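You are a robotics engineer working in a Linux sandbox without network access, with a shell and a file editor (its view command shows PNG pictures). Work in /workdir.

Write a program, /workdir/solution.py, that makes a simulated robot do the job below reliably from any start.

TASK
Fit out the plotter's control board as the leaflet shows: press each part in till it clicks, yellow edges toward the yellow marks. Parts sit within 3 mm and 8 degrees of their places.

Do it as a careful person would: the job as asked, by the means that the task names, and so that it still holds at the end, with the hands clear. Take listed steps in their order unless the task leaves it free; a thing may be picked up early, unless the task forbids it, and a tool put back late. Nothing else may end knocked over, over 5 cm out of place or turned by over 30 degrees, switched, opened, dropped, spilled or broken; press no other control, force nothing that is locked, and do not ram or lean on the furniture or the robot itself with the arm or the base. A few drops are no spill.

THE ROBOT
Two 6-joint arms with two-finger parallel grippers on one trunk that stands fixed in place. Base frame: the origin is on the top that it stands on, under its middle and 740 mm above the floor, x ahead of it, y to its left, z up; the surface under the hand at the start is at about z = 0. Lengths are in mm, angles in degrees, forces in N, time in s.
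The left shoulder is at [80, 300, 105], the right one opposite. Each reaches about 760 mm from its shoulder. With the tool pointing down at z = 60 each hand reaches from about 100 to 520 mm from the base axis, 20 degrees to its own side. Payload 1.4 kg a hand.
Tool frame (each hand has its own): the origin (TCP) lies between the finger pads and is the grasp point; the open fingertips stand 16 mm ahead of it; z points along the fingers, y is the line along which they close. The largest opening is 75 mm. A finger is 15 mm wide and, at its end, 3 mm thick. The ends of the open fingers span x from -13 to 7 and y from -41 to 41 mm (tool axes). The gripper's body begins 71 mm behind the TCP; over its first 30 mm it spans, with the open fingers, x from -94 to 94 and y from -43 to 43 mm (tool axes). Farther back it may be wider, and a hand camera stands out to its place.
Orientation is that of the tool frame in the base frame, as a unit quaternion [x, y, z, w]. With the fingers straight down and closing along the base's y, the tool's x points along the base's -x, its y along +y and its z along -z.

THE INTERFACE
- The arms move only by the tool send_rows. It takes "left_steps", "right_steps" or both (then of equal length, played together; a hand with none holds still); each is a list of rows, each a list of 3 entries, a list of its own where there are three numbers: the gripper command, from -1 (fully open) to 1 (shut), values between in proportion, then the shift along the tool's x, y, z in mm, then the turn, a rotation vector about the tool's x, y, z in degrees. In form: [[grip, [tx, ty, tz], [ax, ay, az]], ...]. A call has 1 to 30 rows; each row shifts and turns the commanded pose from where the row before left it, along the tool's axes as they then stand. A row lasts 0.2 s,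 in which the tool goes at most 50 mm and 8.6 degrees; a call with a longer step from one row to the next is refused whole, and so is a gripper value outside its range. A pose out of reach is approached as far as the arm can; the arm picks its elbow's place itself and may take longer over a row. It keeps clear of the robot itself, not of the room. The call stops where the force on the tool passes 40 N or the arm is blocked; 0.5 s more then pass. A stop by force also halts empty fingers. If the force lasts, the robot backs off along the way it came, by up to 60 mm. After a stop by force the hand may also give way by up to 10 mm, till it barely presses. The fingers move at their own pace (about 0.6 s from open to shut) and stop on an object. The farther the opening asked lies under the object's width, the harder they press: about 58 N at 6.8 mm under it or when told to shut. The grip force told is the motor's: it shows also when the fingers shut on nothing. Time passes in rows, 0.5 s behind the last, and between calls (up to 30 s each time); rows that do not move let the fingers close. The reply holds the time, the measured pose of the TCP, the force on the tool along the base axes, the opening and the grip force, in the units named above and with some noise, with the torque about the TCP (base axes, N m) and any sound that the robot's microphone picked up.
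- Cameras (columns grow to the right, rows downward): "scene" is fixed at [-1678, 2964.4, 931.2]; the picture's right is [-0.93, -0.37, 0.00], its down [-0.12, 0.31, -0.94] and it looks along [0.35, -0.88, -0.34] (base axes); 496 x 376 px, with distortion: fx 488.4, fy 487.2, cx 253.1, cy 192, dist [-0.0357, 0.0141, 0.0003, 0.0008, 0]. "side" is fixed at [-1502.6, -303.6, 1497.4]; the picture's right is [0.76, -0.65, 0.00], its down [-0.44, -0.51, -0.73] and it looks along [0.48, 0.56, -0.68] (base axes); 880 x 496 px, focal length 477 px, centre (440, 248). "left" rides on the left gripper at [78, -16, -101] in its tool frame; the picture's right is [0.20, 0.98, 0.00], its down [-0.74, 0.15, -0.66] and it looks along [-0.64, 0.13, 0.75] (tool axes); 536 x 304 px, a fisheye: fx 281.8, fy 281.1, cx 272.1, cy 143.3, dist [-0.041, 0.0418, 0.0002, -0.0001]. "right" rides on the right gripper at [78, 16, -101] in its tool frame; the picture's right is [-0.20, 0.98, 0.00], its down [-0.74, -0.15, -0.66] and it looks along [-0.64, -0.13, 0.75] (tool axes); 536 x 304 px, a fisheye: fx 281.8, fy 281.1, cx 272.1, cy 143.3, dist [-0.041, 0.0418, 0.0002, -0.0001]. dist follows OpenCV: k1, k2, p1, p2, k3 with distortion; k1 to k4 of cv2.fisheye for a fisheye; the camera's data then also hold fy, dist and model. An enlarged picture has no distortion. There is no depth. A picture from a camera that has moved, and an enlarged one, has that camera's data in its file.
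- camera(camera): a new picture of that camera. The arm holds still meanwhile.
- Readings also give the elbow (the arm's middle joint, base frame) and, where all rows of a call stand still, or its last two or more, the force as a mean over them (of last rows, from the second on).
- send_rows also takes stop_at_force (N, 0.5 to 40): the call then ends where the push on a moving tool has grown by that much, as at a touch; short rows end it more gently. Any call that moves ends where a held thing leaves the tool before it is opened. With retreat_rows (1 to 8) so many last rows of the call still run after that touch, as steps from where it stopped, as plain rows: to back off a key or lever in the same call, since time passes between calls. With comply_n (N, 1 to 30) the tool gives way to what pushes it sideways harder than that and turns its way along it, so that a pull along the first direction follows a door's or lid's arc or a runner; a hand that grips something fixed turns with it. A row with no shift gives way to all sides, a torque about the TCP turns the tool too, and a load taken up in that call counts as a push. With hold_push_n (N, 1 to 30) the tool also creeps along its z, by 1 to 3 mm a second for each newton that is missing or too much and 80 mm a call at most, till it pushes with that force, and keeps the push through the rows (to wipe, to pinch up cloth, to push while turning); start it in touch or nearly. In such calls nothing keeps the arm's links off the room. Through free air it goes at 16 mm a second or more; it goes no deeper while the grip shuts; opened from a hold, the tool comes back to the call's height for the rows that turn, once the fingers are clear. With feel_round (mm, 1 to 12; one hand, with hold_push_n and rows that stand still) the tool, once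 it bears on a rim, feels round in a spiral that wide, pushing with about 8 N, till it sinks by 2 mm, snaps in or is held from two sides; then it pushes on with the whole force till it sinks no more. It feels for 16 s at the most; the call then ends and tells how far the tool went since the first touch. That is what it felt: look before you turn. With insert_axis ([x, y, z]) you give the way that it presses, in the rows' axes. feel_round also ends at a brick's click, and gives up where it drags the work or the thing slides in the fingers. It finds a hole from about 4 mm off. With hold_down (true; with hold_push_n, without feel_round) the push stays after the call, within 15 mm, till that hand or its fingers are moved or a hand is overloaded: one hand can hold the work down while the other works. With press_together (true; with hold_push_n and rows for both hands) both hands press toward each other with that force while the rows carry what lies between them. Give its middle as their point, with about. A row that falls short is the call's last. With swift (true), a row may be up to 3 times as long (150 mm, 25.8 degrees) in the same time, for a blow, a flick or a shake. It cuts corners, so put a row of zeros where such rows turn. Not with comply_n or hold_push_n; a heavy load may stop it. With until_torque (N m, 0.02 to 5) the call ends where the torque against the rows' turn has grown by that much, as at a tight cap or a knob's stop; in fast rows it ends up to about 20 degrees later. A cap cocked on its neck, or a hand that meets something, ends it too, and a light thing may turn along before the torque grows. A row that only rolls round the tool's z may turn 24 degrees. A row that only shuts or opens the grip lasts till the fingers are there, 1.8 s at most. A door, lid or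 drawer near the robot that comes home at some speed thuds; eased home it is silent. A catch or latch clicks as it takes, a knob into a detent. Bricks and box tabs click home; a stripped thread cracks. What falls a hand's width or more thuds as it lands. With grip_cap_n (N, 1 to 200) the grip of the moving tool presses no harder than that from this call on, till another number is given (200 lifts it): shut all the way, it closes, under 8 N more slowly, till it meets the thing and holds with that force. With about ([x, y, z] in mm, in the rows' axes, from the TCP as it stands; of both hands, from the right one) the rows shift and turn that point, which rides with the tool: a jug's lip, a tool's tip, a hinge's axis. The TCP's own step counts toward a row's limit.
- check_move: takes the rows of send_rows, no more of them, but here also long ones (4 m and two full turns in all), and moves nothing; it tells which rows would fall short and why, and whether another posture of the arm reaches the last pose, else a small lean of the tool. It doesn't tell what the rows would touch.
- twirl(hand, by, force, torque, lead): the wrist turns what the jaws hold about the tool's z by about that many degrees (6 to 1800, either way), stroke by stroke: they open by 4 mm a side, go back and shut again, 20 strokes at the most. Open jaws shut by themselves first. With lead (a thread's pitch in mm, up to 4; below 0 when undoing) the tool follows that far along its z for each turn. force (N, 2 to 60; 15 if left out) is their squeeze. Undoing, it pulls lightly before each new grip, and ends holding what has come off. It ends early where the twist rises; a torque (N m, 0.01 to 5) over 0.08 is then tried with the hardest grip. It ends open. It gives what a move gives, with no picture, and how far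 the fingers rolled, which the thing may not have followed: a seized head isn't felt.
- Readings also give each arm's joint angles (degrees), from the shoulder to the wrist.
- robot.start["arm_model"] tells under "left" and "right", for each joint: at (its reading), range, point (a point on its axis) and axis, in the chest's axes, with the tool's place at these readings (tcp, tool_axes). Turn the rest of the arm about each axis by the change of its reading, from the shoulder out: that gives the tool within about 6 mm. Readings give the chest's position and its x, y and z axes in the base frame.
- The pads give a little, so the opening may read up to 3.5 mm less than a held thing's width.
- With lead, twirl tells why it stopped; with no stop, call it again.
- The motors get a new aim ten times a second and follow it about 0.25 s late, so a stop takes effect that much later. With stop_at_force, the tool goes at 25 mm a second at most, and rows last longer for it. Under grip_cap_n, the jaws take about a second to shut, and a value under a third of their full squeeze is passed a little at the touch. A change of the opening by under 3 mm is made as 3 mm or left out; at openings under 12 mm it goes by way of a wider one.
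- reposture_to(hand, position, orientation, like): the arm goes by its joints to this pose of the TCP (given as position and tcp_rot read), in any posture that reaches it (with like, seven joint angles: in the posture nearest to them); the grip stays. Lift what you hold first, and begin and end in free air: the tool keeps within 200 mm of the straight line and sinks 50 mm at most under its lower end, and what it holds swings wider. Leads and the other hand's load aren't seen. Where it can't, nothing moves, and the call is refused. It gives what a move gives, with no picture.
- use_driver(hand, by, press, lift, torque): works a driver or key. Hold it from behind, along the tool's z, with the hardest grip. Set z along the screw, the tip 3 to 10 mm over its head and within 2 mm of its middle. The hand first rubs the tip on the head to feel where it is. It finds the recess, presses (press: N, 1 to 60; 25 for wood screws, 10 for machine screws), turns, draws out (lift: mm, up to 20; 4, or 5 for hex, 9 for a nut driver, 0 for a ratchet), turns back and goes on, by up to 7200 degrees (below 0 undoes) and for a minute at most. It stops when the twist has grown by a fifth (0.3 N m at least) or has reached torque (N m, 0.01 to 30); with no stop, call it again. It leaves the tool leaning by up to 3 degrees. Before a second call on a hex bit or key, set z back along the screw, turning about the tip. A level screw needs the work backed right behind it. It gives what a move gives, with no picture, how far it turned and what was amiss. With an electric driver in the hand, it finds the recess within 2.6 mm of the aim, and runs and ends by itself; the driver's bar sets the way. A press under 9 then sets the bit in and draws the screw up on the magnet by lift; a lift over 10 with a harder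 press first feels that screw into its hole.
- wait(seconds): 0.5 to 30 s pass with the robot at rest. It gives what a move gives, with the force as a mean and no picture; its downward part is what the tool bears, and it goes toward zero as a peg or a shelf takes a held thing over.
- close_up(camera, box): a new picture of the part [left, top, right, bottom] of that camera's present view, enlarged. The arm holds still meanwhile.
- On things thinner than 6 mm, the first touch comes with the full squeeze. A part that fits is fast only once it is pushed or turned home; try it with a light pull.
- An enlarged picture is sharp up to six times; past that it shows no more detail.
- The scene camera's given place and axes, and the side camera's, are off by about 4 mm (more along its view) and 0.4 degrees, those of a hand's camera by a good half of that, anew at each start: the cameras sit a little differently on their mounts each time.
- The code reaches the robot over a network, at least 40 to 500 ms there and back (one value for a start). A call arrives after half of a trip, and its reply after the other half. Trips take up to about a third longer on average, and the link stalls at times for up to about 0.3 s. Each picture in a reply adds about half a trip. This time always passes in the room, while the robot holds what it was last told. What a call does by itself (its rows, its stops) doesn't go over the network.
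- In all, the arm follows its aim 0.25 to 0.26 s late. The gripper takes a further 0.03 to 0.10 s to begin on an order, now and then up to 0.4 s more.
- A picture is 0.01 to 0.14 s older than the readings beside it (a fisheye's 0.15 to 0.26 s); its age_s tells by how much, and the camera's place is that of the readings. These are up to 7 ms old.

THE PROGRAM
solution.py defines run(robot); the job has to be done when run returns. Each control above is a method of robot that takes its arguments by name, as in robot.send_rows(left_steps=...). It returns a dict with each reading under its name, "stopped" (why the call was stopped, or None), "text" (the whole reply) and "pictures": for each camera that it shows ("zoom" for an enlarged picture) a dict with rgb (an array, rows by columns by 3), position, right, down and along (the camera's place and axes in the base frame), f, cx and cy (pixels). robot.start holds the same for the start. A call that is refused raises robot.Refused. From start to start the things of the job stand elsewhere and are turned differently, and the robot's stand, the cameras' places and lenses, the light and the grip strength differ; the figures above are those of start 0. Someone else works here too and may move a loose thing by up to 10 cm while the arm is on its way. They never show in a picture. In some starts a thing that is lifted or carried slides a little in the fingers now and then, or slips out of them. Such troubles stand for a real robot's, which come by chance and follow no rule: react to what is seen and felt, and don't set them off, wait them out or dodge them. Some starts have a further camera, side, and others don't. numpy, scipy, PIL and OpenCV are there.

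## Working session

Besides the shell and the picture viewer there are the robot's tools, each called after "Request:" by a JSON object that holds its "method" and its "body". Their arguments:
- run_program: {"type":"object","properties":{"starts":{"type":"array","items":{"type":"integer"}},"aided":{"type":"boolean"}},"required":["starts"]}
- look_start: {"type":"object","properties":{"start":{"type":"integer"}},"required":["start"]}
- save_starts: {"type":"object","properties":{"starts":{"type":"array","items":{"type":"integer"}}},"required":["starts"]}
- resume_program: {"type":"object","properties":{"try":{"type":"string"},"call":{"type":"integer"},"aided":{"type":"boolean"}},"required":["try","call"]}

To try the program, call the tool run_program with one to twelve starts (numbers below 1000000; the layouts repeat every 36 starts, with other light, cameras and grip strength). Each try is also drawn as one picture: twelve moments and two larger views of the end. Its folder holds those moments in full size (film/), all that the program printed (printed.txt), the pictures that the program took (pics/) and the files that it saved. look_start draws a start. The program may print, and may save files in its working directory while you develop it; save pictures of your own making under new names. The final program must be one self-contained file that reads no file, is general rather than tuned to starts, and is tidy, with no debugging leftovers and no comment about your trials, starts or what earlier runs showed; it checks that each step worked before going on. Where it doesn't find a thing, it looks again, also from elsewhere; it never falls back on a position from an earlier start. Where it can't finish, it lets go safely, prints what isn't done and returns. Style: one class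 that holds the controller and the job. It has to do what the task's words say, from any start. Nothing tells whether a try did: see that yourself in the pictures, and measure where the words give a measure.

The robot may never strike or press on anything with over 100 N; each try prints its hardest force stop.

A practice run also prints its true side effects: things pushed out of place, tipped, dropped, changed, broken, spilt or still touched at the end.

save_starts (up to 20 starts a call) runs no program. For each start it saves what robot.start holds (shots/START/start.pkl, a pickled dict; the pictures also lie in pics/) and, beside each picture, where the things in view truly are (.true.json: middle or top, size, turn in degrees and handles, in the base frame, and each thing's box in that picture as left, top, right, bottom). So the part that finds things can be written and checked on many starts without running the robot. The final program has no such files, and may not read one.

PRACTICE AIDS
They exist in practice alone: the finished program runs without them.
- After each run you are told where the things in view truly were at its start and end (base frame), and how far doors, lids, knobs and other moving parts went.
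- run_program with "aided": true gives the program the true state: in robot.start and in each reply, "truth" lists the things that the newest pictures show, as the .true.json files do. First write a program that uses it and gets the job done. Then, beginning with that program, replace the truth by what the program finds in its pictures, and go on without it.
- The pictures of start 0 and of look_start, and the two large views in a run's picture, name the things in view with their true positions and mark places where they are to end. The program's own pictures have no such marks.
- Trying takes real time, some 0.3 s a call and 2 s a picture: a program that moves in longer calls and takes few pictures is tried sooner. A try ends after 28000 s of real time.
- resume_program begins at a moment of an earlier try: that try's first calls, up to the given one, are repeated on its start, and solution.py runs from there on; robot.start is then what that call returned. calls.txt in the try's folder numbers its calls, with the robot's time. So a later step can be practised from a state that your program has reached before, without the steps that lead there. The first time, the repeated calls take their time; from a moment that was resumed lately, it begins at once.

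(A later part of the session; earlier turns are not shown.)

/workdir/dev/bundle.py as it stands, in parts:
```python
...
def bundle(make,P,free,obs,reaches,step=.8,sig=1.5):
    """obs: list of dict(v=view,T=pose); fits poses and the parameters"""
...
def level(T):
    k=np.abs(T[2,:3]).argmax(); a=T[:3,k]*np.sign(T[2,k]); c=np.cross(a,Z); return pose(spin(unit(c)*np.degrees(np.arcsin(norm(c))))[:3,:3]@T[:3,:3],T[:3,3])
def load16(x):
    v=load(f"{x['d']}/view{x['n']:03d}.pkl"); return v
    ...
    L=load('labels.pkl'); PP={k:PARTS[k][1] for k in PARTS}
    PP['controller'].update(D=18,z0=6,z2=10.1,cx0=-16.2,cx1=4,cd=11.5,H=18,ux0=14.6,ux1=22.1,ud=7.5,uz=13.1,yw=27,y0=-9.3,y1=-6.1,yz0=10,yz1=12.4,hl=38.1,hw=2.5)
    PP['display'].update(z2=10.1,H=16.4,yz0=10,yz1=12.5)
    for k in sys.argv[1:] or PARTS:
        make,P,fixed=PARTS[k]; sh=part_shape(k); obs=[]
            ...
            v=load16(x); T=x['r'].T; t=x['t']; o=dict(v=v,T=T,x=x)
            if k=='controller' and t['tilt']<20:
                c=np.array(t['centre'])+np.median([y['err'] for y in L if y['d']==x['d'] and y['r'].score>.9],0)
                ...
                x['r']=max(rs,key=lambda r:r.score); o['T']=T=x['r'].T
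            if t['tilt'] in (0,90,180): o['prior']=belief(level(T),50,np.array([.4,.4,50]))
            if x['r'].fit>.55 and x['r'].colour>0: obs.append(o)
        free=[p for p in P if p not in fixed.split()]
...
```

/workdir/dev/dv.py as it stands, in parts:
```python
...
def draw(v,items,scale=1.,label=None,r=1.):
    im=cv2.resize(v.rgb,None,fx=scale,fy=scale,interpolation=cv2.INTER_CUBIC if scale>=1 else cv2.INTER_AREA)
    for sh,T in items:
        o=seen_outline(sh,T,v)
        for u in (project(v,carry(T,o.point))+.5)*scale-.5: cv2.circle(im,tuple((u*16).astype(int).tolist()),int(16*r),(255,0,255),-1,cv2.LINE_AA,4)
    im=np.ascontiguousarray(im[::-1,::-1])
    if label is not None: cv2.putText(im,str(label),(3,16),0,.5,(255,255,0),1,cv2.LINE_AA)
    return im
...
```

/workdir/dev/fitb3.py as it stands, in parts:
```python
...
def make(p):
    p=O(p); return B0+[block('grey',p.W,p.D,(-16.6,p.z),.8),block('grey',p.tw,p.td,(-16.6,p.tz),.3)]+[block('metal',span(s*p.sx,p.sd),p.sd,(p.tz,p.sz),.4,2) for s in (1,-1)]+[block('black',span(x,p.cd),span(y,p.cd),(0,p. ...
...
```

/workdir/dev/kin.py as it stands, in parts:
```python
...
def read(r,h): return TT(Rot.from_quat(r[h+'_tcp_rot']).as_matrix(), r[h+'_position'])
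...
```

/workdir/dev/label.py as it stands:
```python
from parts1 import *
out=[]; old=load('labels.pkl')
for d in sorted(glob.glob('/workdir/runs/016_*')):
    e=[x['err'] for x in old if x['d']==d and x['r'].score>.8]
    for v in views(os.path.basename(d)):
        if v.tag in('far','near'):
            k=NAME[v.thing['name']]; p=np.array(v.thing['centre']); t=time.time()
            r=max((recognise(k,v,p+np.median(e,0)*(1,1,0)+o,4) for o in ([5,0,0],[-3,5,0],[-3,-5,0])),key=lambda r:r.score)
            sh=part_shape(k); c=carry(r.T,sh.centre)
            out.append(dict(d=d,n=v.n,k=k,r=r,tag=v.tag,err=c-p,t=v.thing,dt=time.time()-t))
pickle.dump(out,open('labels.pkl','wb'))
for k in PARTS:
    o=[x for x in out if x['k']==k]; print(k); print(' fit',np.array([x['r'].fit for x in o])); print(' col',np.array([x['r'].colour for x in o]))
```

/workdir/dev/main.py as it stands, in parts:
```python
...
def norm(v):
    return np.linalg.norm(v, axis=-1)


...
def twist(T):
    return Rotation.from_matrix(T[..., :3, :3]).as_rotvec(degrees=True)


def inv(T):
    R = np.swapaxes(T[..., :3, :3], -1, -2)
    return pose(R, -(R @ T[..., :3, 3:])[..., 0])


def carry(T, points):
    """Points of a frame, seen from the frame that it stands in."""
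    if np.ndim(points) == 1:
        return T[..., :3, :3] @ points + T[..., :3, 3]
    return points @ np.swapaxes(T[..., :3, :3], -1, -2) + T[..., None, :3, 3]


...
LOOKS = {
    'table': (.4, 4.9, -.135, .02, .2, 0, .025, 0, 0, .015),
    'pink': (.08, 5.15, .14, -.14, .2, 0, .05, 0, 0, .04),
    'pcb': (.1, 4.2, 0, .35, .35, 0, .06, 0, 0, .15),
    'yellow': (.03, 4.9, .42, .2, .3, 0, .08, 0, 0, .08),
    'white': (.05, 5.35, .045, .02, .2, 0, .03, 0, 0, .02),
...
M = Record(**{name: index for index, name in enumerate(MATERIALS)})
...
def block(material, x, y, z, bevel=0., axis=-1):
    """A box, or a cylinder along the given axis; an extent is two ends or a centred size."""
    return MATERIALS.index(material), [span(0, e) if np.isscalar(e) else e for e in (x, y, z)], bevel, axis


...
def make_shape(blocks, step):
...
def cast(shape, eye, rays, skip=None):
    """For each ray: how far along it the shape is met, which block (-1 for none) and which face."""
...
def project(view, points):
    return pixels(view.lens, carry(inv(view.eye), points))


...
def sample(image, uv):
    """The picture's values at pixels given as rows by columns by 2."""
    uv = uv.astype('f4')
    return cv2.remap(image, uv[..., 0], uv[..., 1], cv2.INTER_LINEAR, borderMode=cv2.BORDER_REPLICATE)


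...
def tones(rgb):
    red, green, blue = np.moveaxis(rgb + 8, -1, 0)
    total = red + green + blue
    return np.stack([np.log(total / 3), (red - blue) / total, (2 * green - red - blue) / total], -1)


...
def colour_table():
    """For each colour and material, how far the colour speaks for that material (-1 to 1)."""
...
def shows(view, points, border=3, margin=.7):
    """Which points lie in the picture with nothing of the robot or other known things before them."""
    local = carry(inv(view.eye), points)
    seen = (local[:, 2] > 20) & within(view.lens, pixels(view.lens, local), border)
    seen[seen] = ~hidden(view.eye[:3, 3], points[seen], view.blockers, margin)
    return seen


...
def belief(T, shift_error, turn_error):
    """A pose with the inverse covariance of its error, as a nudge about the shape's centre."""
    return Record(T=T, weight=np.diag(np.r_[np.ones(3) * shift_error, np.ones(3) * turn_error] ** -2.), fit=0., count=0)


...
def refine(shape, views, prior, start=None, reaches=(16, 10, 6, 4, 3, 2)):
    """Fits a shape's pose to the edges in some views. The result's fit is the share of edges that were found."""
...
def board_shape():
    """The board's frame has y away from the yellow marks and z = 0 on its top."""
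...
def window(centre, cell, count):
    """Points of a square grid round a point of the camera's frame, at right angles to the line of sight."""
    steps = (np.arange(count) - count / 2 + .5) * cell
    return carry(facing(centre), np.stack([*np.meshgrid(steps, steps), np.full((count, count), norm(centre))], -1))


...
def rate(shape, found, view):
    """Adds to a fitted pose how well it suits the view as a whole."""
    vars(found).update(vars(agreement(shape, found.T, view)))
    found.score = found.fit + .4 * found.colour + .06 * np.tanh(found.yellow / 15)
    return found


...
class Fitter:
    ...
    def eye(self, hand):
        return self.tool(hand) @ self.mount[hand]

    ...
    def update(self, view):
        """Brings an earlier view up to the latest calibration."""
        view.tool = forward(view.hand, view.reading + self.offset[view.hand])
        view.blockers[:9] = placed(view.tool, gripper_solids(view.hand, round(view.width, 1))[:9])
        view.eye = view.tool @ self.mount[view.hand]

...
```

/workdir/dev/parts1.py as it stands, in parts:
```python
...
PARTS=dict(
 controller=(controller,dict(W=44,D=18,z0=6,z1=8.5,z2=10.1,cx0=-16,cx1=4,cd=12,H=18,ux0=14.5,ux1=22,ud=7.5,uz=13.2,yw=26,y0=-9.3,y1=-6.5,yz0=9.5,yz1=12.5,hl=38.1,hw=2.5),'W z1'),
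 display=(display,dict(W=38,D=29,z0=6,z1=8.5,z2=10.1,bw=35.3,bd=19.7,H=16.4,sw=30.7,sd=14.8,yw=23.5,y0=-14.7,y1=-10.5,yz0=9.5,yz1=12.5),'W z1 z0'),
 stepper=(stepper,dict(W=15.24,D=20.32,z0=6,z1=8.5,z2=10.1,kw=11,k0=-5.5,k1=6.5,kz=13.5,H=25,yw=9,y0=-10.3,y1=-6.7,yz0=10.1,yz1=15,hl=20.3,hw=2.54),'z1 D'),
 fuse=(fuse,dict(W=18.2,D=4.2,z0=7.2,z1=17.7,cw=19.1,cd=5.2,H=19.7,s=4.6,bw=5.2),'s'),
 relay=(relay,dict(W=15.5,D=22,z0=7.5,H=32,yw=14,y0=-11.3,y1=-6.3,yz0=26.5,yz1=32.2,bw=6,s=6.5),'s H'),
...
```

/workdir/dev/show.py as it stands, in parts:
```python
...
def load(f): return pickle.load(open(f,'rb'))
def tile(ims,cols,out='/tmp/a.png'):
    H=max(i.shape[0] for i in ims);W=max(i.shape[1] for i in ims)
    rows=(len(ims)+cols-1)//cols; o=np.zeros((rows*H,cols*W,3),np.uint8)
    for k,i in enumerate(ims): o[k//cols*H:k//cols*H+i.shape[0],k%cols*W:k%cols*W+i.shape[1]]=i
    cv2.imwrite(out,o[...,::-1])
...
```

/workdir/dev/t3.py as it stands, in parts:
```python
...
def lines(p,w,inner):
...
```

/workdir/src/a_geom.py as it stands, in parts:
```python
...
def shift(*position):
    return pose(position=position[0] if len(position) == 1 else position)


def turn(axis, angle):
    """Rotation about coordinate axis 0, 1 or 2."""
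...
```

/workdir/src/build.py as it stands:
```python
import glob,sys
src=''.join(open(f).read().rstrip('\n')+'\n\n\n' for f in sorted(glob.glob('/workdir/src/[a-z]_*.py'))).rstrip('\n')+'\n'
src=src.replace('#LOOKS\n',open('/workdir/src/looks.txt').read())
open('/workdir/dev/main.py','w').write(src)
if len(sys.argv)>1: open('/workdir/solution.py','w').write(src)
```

View /tmp/a.png

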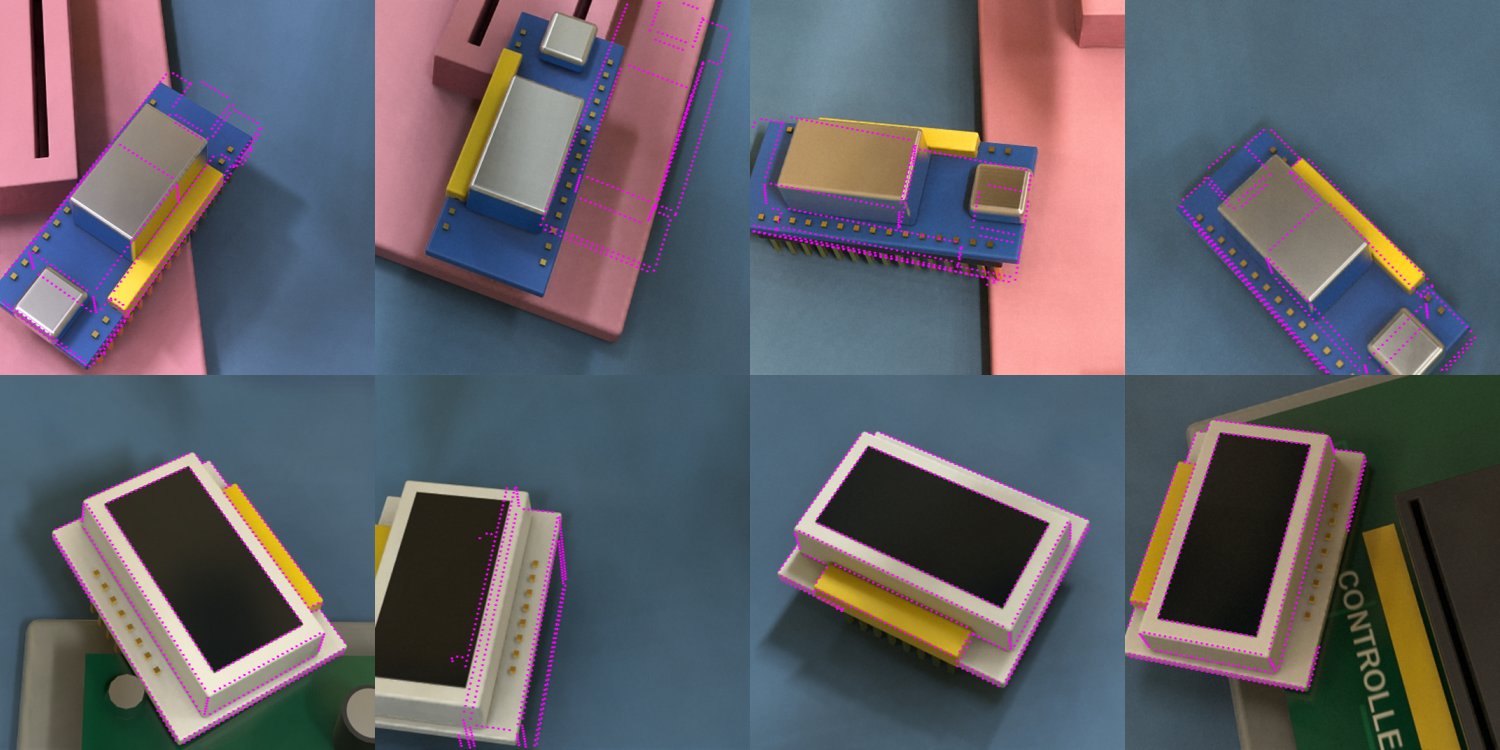

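```bash
cd /workdir/dev && python3 - <<'E'
import pickle
P=pickle.load(open('P.pkl','rb')); P['controller'].update(D=18,z0=6.2,z2=10.1,cx0=-4,cx1=16.2,ux0=-22.1,ux1=-14.6); pickle.dump(P,open('P.pkl','wb'))
s=open('bundle.py').read()
a=s.index("    PP['controller'].update"); b=s.index("    for k in sys.argv[1:]")
s=s[:a]+s[b:]
a=s.index("            if k=='controller' and"); b=s.index("            if t['tilt'] in")
s=s[:a]+s[b:]
s=s.replace("if x['r'].fit>.55 and x['r'].colour>0: obs.append(o)","if x['r'].fit>.55 and x['r'].colour>-.3 and ('prior' not in o or norm(twist(level(T)@inv(T)))<6): obs.append(o)")
open('bundle.py','w').write(s)
E
python3 label.py | head -3; python3 bundle.py | head -3
cat > colours.py <<'E'
from bundle import *
import main
rng=np.random.default_rng(0)
def labelled(sh,T,v,n=90):
    pts=carry(v.eye,window(carry(inv(v.eye)@T,sh.centre),2*sh.radius/n,n)).reshape(-1,3); eye=carry(inv(T),v.eye[:3,3]); rays=carry(inv(T),pts)-eye
    depth,idx,_=cast(sh,eye,rays); lab=sh.material[idx].reshape(n,n).astype('u1'); k=np.ones((3,3),'u1'); ok=((cv2.erode(lab,k)==cv2.dilate(lab,k))&(lab<M.metal)).ravel()
    P=carry(T,eye+depth[ok,None]*rays[ok]); s=shows(v,P,margin=3); im=cv2.GaussianBlur(v.rgb*v.gain.astype('f4'),(0,0),.7)
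    if not s.any(): return np.zeros((0,3)),np.zeros(0,int)
    return sample(im,project(v,P[s])[None])[0],lab.ravel()[ok][s]
def add(S,rgb,lab,n=60):
    for m in np.unique(lab):
        x=rgb[lab==m]
        if len(x)>8: S.setdefault(m,[]).append(x[rng.integers(len(x),size=n)])
if __name__=='__main__':
  S={}
  for x in load('labels2.pkl'):
    if x['r'].fit>.62: add(S,*labelled(part_shape(x['k']),x['r'].T,load16(x)))
  for o in load('boardobs.pkl'):
    add(S,*labelled(board_shape(),o['T'],o['v'],160),15)
    im=cv2.GaussianBlur(o['v'].rgb*o['v'].gain.astype('f4'),(0,0),.7).reshape(-1,3); r,g,b=im.T; im=im[(b>1.15*r)&(g>1.05*r)&(b>g)&(g>30)]; add(S,im,np.zeros(len(im),int))
  H=make_shape([block('pink',176,120,(0,5),.5)],2.)
  for o in load('holderobs.pkl'): add(S,*labelled(H,o['T'],o['v']),150)
  for x in load('labels2.pkl'):
    v=load16(x); im=cv2.GaussianBlur(v.rgb*v.gain.astype('f4'),(0,0),.7)[::4,::4].reshape(-1,3); r,g,b=im.T; im=im[(b>1.1*r)&(g>1.05*r)&(b>g)&(g>25)&(b<1.32*g)]
    if x['k']!='controller': add(S,im,np.zeros(len(im),int),30)
  pickle.dump({m:np.concatenate(x) for m,x in S.items()},open('samples.pkl','wb'))
E
python3 colours.py; cat > colfit.py <<'E'
from dv import *
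S=load('samples.pkl'); lines=[]
W=1500;im=np.full((700,W,3),40,'u1')
for m,name in enumerate(LOOKS):
    t=tones(S[m]); w=np.ones(len(t))
    for _ in range(30):
        mu=np.average(t,0,w); C=((t-mu).T*w)@(t-mu)/len(t)+np.diag([.1,.012,.008])**2; d=(((t-mu)@np.linalg.inv(C))*(t-mu)).sum(1); w=15/(12+d)*(d<30)
    L=np.linalg.cholesky(C); v=[LOOKS[name][0],*mu,*L[np.tril_indices(3)]]
    lines.append(f"    '{name}': ("+', '.join(('%.3f'%x).rstrip('0').rstrip('.').replace('0.','.',1) if abs(x)<1 and abs(x)>=.0005 else '%.2f'%x if abs(x)>=1 else '0' for x in v)+'),\n')
    for p,c in list(zip(t,S[m]))[::max(1,len(t)//900)]:
        c=np.clip(c*1.2,0,255).tolist(); cv2.circle(im,(int(330+p[1]*600),int(400-p[2]*500)),2,c,-1); cv2.circle(im,(int(1080+p[1]*600),int(700-(p[0]-2.8)*230)),2,c,-1)
open('/workdir/src/looks.txt','w').write(''.join(lines)); print(''.join(lines)); cv2.imwrite('/tmp/b.png',im[...,::-1])
E
python3 colfit.py; cd ..; python3 src/build.py; cd dev; python3 - <<'E'
from dv import *
S=load('samples.pkl')
for m,name in enumerate(LOOKS):
    i=np.minimum(np.sqrt(S[m]/290)*64,63).astype(int)@(4096,64,1); print('%7s'%name,len(i),(colour_table()[:12,i]>0).mean(1))
E
```

```text
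controller
 fit [0.63 0.53 0.54 0.62 0.55 0.53 0.93 0.59 0.25 0.64 0.48]
 col [ 0.52  0.69  0.64 -0.7   0.61  0.79  0.2   0.63  0.31  0.74  0.48]
controller 1 D=18.04? z0=6.35? z2=10.20 cx0=-4.02? cx1=16.20? cd=11.55? H=18.00? ux0=-22.11? ux1=-14.58? ud=7.48? uz=13.49? yw=27.00? y0=-9.30? y1=-6.10? yz0=10.00? yz1=12.40? hl=38.07? hw=2.56?
  fit [0.89]
  z err [14.9]
    'table': (.4, 5.02, -.131, .019, .212, -.006, .018, -.002, .001, .011),
    'pink': (.08, 5.39, .123, -.146, .203, -.008, .026, .008, -.015, .015),
    'pcb': (.1, 4.65, -.033, .259, .342, .018, .04, -.087, -.042, .051),
    'yellow': (.03, 5.16, .343, .204, .29, -.015, .079, .008, .038, .029),
    'white': (.05, 5.47, .058, .022, .284, -.018, .022, -.008, .004, .01),
    'grey': (.05, 4.98, .014, .015, .365, .015, .024, -.002, .003, .01),
    'black': (.1, 4.27, .045, .013, .324, -.001, .04, -.003, .004, .019),
    'green': (.03, 4.67, .007, .5, .416, -.007, .052, -.052, -.017, .059),
    'orange': (.02, 4.79, .454, -.067, .429, -.06, .06, -.001, .003, .032),
    'red': (.02, 4.75, .367, -.31, .349, -.101, .1, .083, -.078, .026),
    'purple': (.02, 5.05, -.027, -.365, .167, 0, .013, 0, .002, .023),
    'blue': (.02, 4.96, -.123, -.048, .396, .079, .106, .024, .031, .017),

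  table 5880 [0.99 0.   0.   0.   0.   0.01 0.02 0.   0.   0.   0.   0.01]
   pink 2100 [0.   0.98 0.03 0.   0.   0.   0.   0.   0.   0.18 0.   0.01]
    pcb 675 [0.   0.   0.95 0.   0.05 0.05 0.01 0.02 0.   0.01 0.   0.03]
 yellow 2535 [0.   0.   0.   0.99 0.   0.   0.   0.   0.   0.   0.   0.01]
  white 600 [0.   0.   0.03 0.04 0.98 0.81 0.06 0.   0.   0.   0.   0.3 ]
   grey 300 [0.03 0.01 0.04 0.   0.35 0.95 0.35 0.   0.   0.01 0.   0.19]
  black 3855 [0.01 0.   0.   0.   0.01 0.26 0.86 0.   0.   0.02 0.   0.05]
  green 2190 [0.   0.   0.11 0.   0.   0.   0.   0.96 0.   0.   0.   0.  ]
 orange 735 [0.   0.   0.01 0.02 0.   0.   0.02 0.   0.93 0.01 0.   0.07]
    red 1500 [0.   0.2  0.03 0.   0.   0.   0.01 0.   0.01 0.98 0.   0.01]
 purple 240 [0.   0.   0.   0.   0.   0.   0.   0.   0.   0.   0.95 0.  ]
   blue 180 [0.02 0.   0.03 0.07 0.26 0.27 0.08 0.   0.   0.01 0.   0.89]
```

View /tmp/b.png

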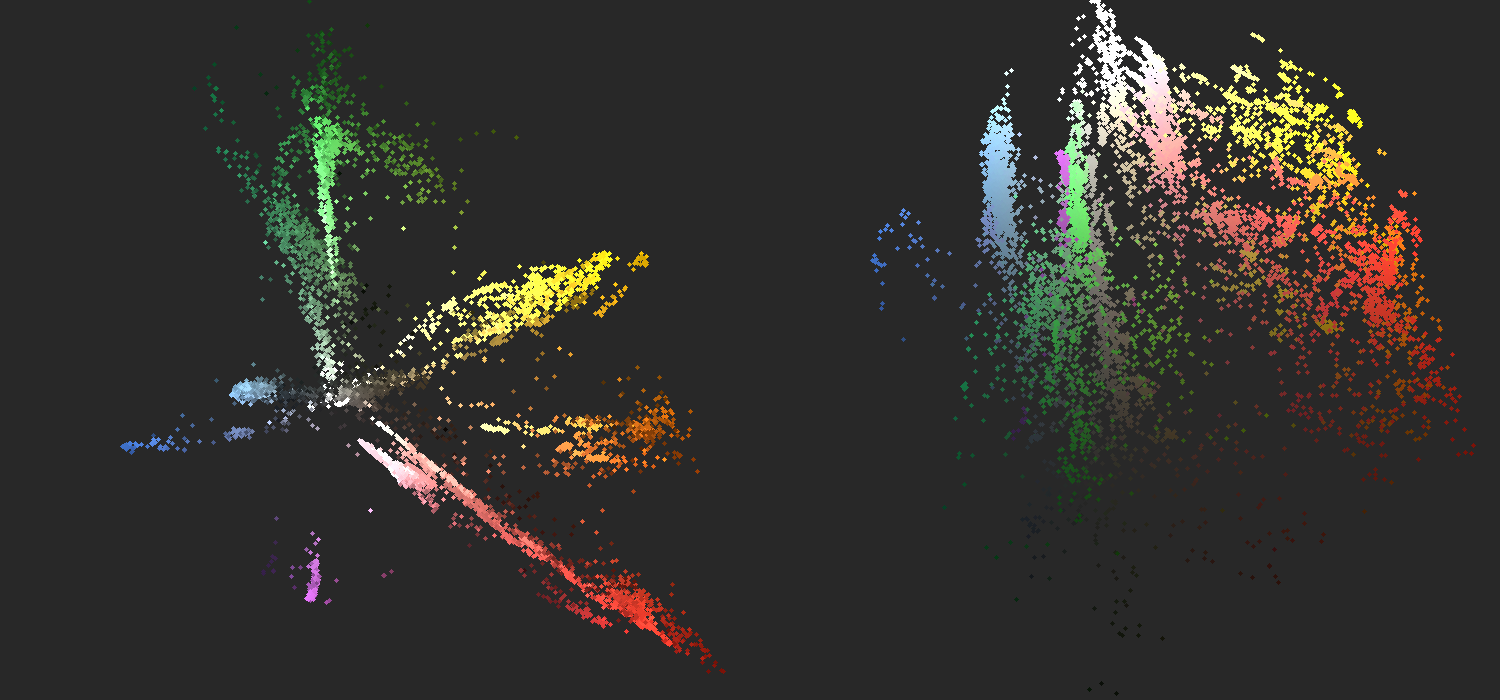

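```bash
cd /workdir/dev && cat > t8.py <<'E'
from bundle import *
L=load('labels.pkl'); k=sys.argv[1]
o=[x for x in L if x['k']==k and x['tag']=='near'][:4]
for x in o: print(x['t'],twist(level(x['r'].T)@inv(x['r'].T)),x['err'])
tile([draw(load16(x),[(part_shape(k),x['r'].T)],.75,r=.6) for x in o],4)
E
python3 t8.py controller
```

```text
{'name': 'controller module', 'centre': [376.0, 207.0, 14.0], 'size': [44.0, 18.0, 18.0], 'yaw': 25.0, 'tilt': 0, 'foot_top_z': [5.0, 23.0]} [  6.22 -14.1    0.  ] [ -8.89   2.89 -10.68]
{'name': 'controller module', 'centre': [225.0, 332.0, 19.0], 'size': [44.0, 18.0, 18.0], 'yaw': -107.0, 'tilt': 0, 'foot_top_z': [10.0, 28.0]} [ 36.65 -11.16  -0.  ] [-5.61  6.36 -6.28]
{'name': 'controller module', 'centre': [351.0, 260.0, 12.0], 'size': [44.0, 18.0, 18.0], 'yaw': -6.0, 'tilt': 9, 'foot_top_z': [-1.0, 24.0]} [ -6.7  -22.42  -0.  ] [ 4.57  1.17 -4.16]
{'name': 'controller module', 'centre': [451.0, -43.0, 9.0], 'size': [44.0, 18.0, 18.0], 'yaw': -20.0, 'tilt': 0, 'foot_top_z': [0.0, 18.0]} [  4.71 -26.46   0.  ] [-2.74  9.02 -3.05]
```

View /tmp/a.png

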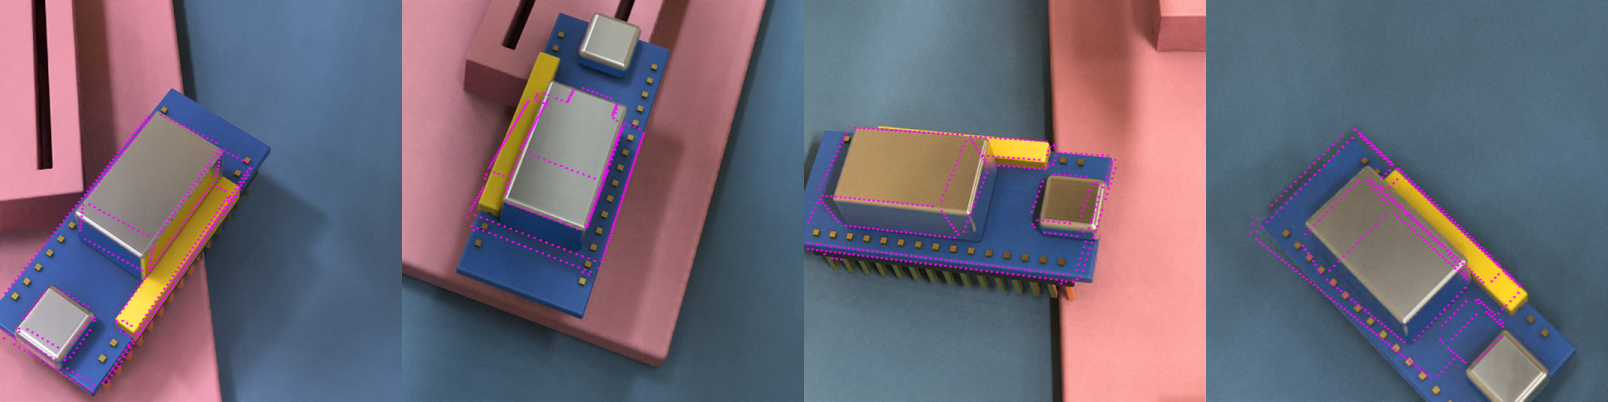

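```bash
cd /workdir/dev && cat > t9.py <<'E'
from bundle import *
L=load('labels2.pkl'); k='controller'; make,P,fixed=PARTS[k]; sh=part_shape(k); obs=[]
for x in L:
    if x['k']!=k: continue
    v=load16(x); t=x['t']
    c=np.array(t['centre'])+np.median([y['err'] for y in L if y['d']==x['d'] and y['r'].score>.9],0)
    rs=[]
    for dx,dy,a in itertools.product((-7,-2,2,7),(-7,-2,2,7),(0,180)):
        U=shift(c+(dx,dy,0))@turn(2,t['yaw']+a)@shift(-sh.centre); rs.append(rate(sh,refine(sh,[v],belief(U,3,.3+t['tilt'])),v))
    x['r']=max(rs,key=lambda r:r.score); print(x['tag'],'%.2f %.2f'%(x['r'].fit,x['r'].colour),twist(x['r'].T)[2]-t['yaw'])
    o=dict(v=v,T=x['r'].T,x=x)
    if t['tilt']==0: o['prior']=belief(level(o['T']),50,np.array([.4,.4,50]))
    if x['r'].fit>.5: obs.append(o)
free=[p for p in P if p not in fixed.split()]
P,sd=bundle(make,P,free,obs,(12,10,8,6,6,4,4,3,3,2,2,2),sig=.8)
print(k,len(obs),' '.join(f'{p}={P[p]:.2f}'+('?' if s>.25 else '') for p,s in zip(free,sd)),np.array([o['fit'] for o in obs]))
PP=load('P.pkl'); PP[k]=P; pickle.dump(PP,open('P.pkl','wb'))
for o in obs: o['x']['r'].T=o['T']; o['x']['r'].fit=o['fit']
pickle.dump(L,open('labels2.pkl','wb'))
sh=make_shape(make(P),.8)
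tile([draw(o['v'],[(sh,o['T'])],.75,r=.6) for o in obs if o['x']['tag']=='near'][:4],4)
E
python3 t9.py
```

```text
far 0.46 0.52 0.15176145465251523
near 0.59 0.57 -0.1460519989006599
near 0.24 -0.18 180.1065658132023
far 0.55 0.76 0.18871698186553942
far 0.35 0.32 -4.796090350947434
near 0.58 0.77 1.77309819722461
far 0.67 0.45 189.7697440348673
far 0.35 0.79 -0.012331983299304738
near 0.29 0.66 0.17119019874426655
far 0.66 0.86 -0.08561574520843607
near 0.45 0.85 -0.05077880004536439
controller 5 D=17.98 z0=6.47? z2=9.88 cx0=-3.66 cx1=16.85 cd=11.41 H=17.56 ux0=-21.87 ux1=-14.58 ud=7.50 uz=13.43 yw=26.85 y0=-9.44 y1=-6.19 yz0=9.57 yz1=11.90 hl=37.97? hw=2.37? [0.59 0.66 0.6  0.6  0.64]
```

View /tmp/a.png

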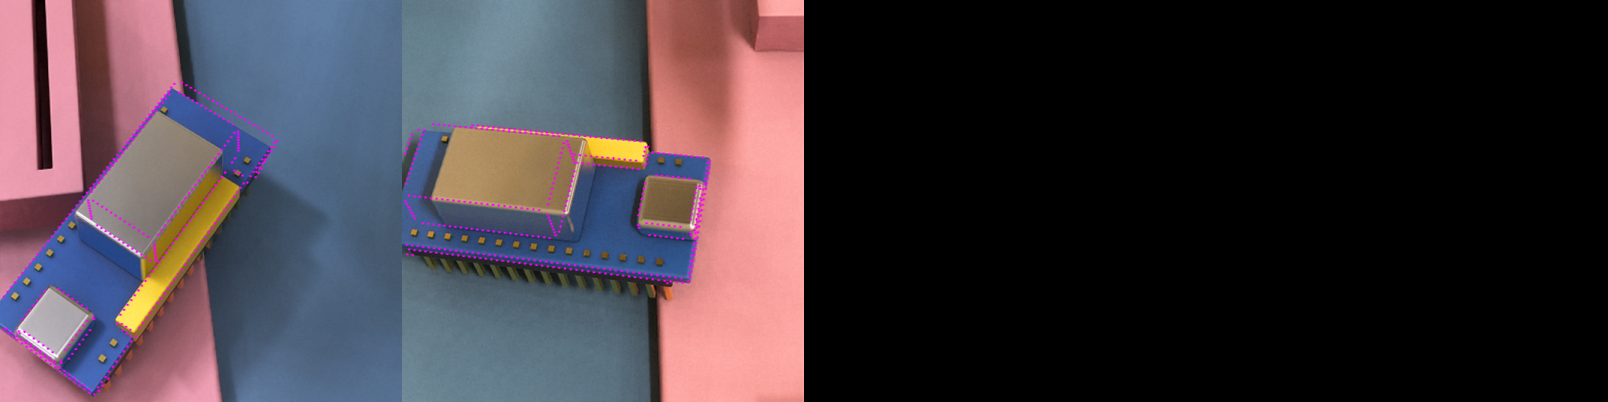

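```bash
cd /workdir/dev && python3 - <<'E'
import pickle
P=pickle.load(open('P.pkl','rb')); P['controller'].update(W=43.2,D=17.9,z0=6.2,z2=10.1,cx0=-5.8,cx1=14.2,ux0=-21.9,ux1=-14.4,H=18,yz0=10.1,yz1=12.2); pickle.dump(P,open('P.pkl','wb'))
E
sed -i "s/hw=2.5),'W z1'/hw=2.5),'D z1'/" parts1.py; python3 t9.py | tail -1;  python3 t9.py | tail -1; python3 colours.py; python3 colfit.py | grep -E "blue|grey|black|white"; python3 ../src/build.py; python3 label.py
```

```text
controller 6 W=42.88 z0=6.13? z2=10.04 cx0=-5.88 cx1=13.72 cd=11.39 H=17.60 ux0=-21.60 ux1=-14.34 ud=7.35 uz=13.05 yw=25.86 y0=-9.51 y1=-6.15 yz0=9.68 yz1=11.88 hl=37.80? hw=2.24? [0.71 0.77 0.69 0.71 0.72 0.73]
controller 6 W=42.78 z0=6.01? z2=10.00 cx0=-5.89 cx1=13.68 cd=11.39 H=17.53 ux0=-21.45 ux1=-14.37 ud=7.17 uz=13.14 yw=25.49 y0=-9.49 y1=-6.17 yz0=9.60 yz1=11.90 hl=37.79? hw=2.11? [0.72 0.76 0.69 0.56 0.72 0.74]
    'white': (.05, 5.46, .058, .022, .286, -.018, .023, -.008, .004, .01),
    'grey': (.05, 4.97, .014, .015, .371, .016, .025, -.002, .003, .01),
    'black': (.1, 4.26, .045, .014, .319, .001, .04, -.003, .005, .019),
    'blue': (.02, 4.87, -.213, -.068, .282, .07, .065, .018, .015, .012),
controller
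 fit [0.76 0.31 0.31 0.43 0.6  0.67 0.81 0.54 0.56 0.62 0.74]
 col [ 0.72 -0.07 -0.18  0.35  0.53  0.75  0.7  -0.21 -0.25  0.74  0.9 ]
display
 fit [0.8  0.84 0.84 0.77 0.92 0.75 0.79 0.   0.82 0.83 0.87 0.88]
 col [0.75 0.92 0.94 0.93 0.91 0.89 0.3  0.   0.96 0.89 0.69 0.93]
stepper
 fit [0.76 0.82 0.61 0.74 0.72 0.84 0.57 0.38 0.78 0.67 0.81 0.78 0.69 0.76 0.76 0.75 0.73 0.69 0.   0.01 0.7  0.79 0.7  0.88 0.62 0.8  0.59 0.83 0.7  0.67 0.7  0.75 0.76]
 col [0.68 0.65 0.55 0.58 0.7  0.84 0.77 0.01 0.74 0.71 0.66 0.61 0.73 0.67 0.78 0.77 0.68 0.8  0.   0.   0.26 0.58 0.69 0.38 0.51 0.61 0.48 0.35 0.54 0.62 0.81 0.52 0.84]
fuse
 fit [0.86 0.9  0.9  0.   0.82]
 col [0.79 0.9  0.61 0.   0.71]
relay
 fit [0.53 0.6  0.19 0.7  0.59 0.65 0.72 0.69 0.47 0.7  0.68]
 col [0.91 0.81 0.3  0.8  0.66 0.82 0.83 0.68 0.93 0.76 0.67]
motor
 fit [0.64 0.87 0.7  0.88 0.79 0.65 0.74 0.91 0.77 0.85 0.78 0.66 0.86 0.73 0.86 0.58 0.64 0.95 0.9  0.81 0.81 0.46 0.84 0.52 0.66 0.71 0.8  0.7  0.74 0.79 0.75 0.83]
 col [0.53 0.61 0.8  0.97 0.86 0.82 0.82 0.79 0.92 0.74 0.74 0.76 0.49 0.66 0.68 0.63 0.7  0.95 0.84 0.82 0.86 0.21 0.68 0.79 0.75 0.62 0.74 0.81 0.86 0.7  0.87 0.82]
power
 fit [0.8  0.82 0.61 0.79 0.89 0.74 0.73]
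 col [0.76 0.86 0.11 0.91 0.82 0.55 0.93]
knob
 fit [0.7  0.74 0.74 0.74 0.78 0.72 0.71 0.76 0.67 0.74]
 col [0.65 0.89 0.92 0.94 0.9  0.69 0.8  0.73 0.93 0.87]
```

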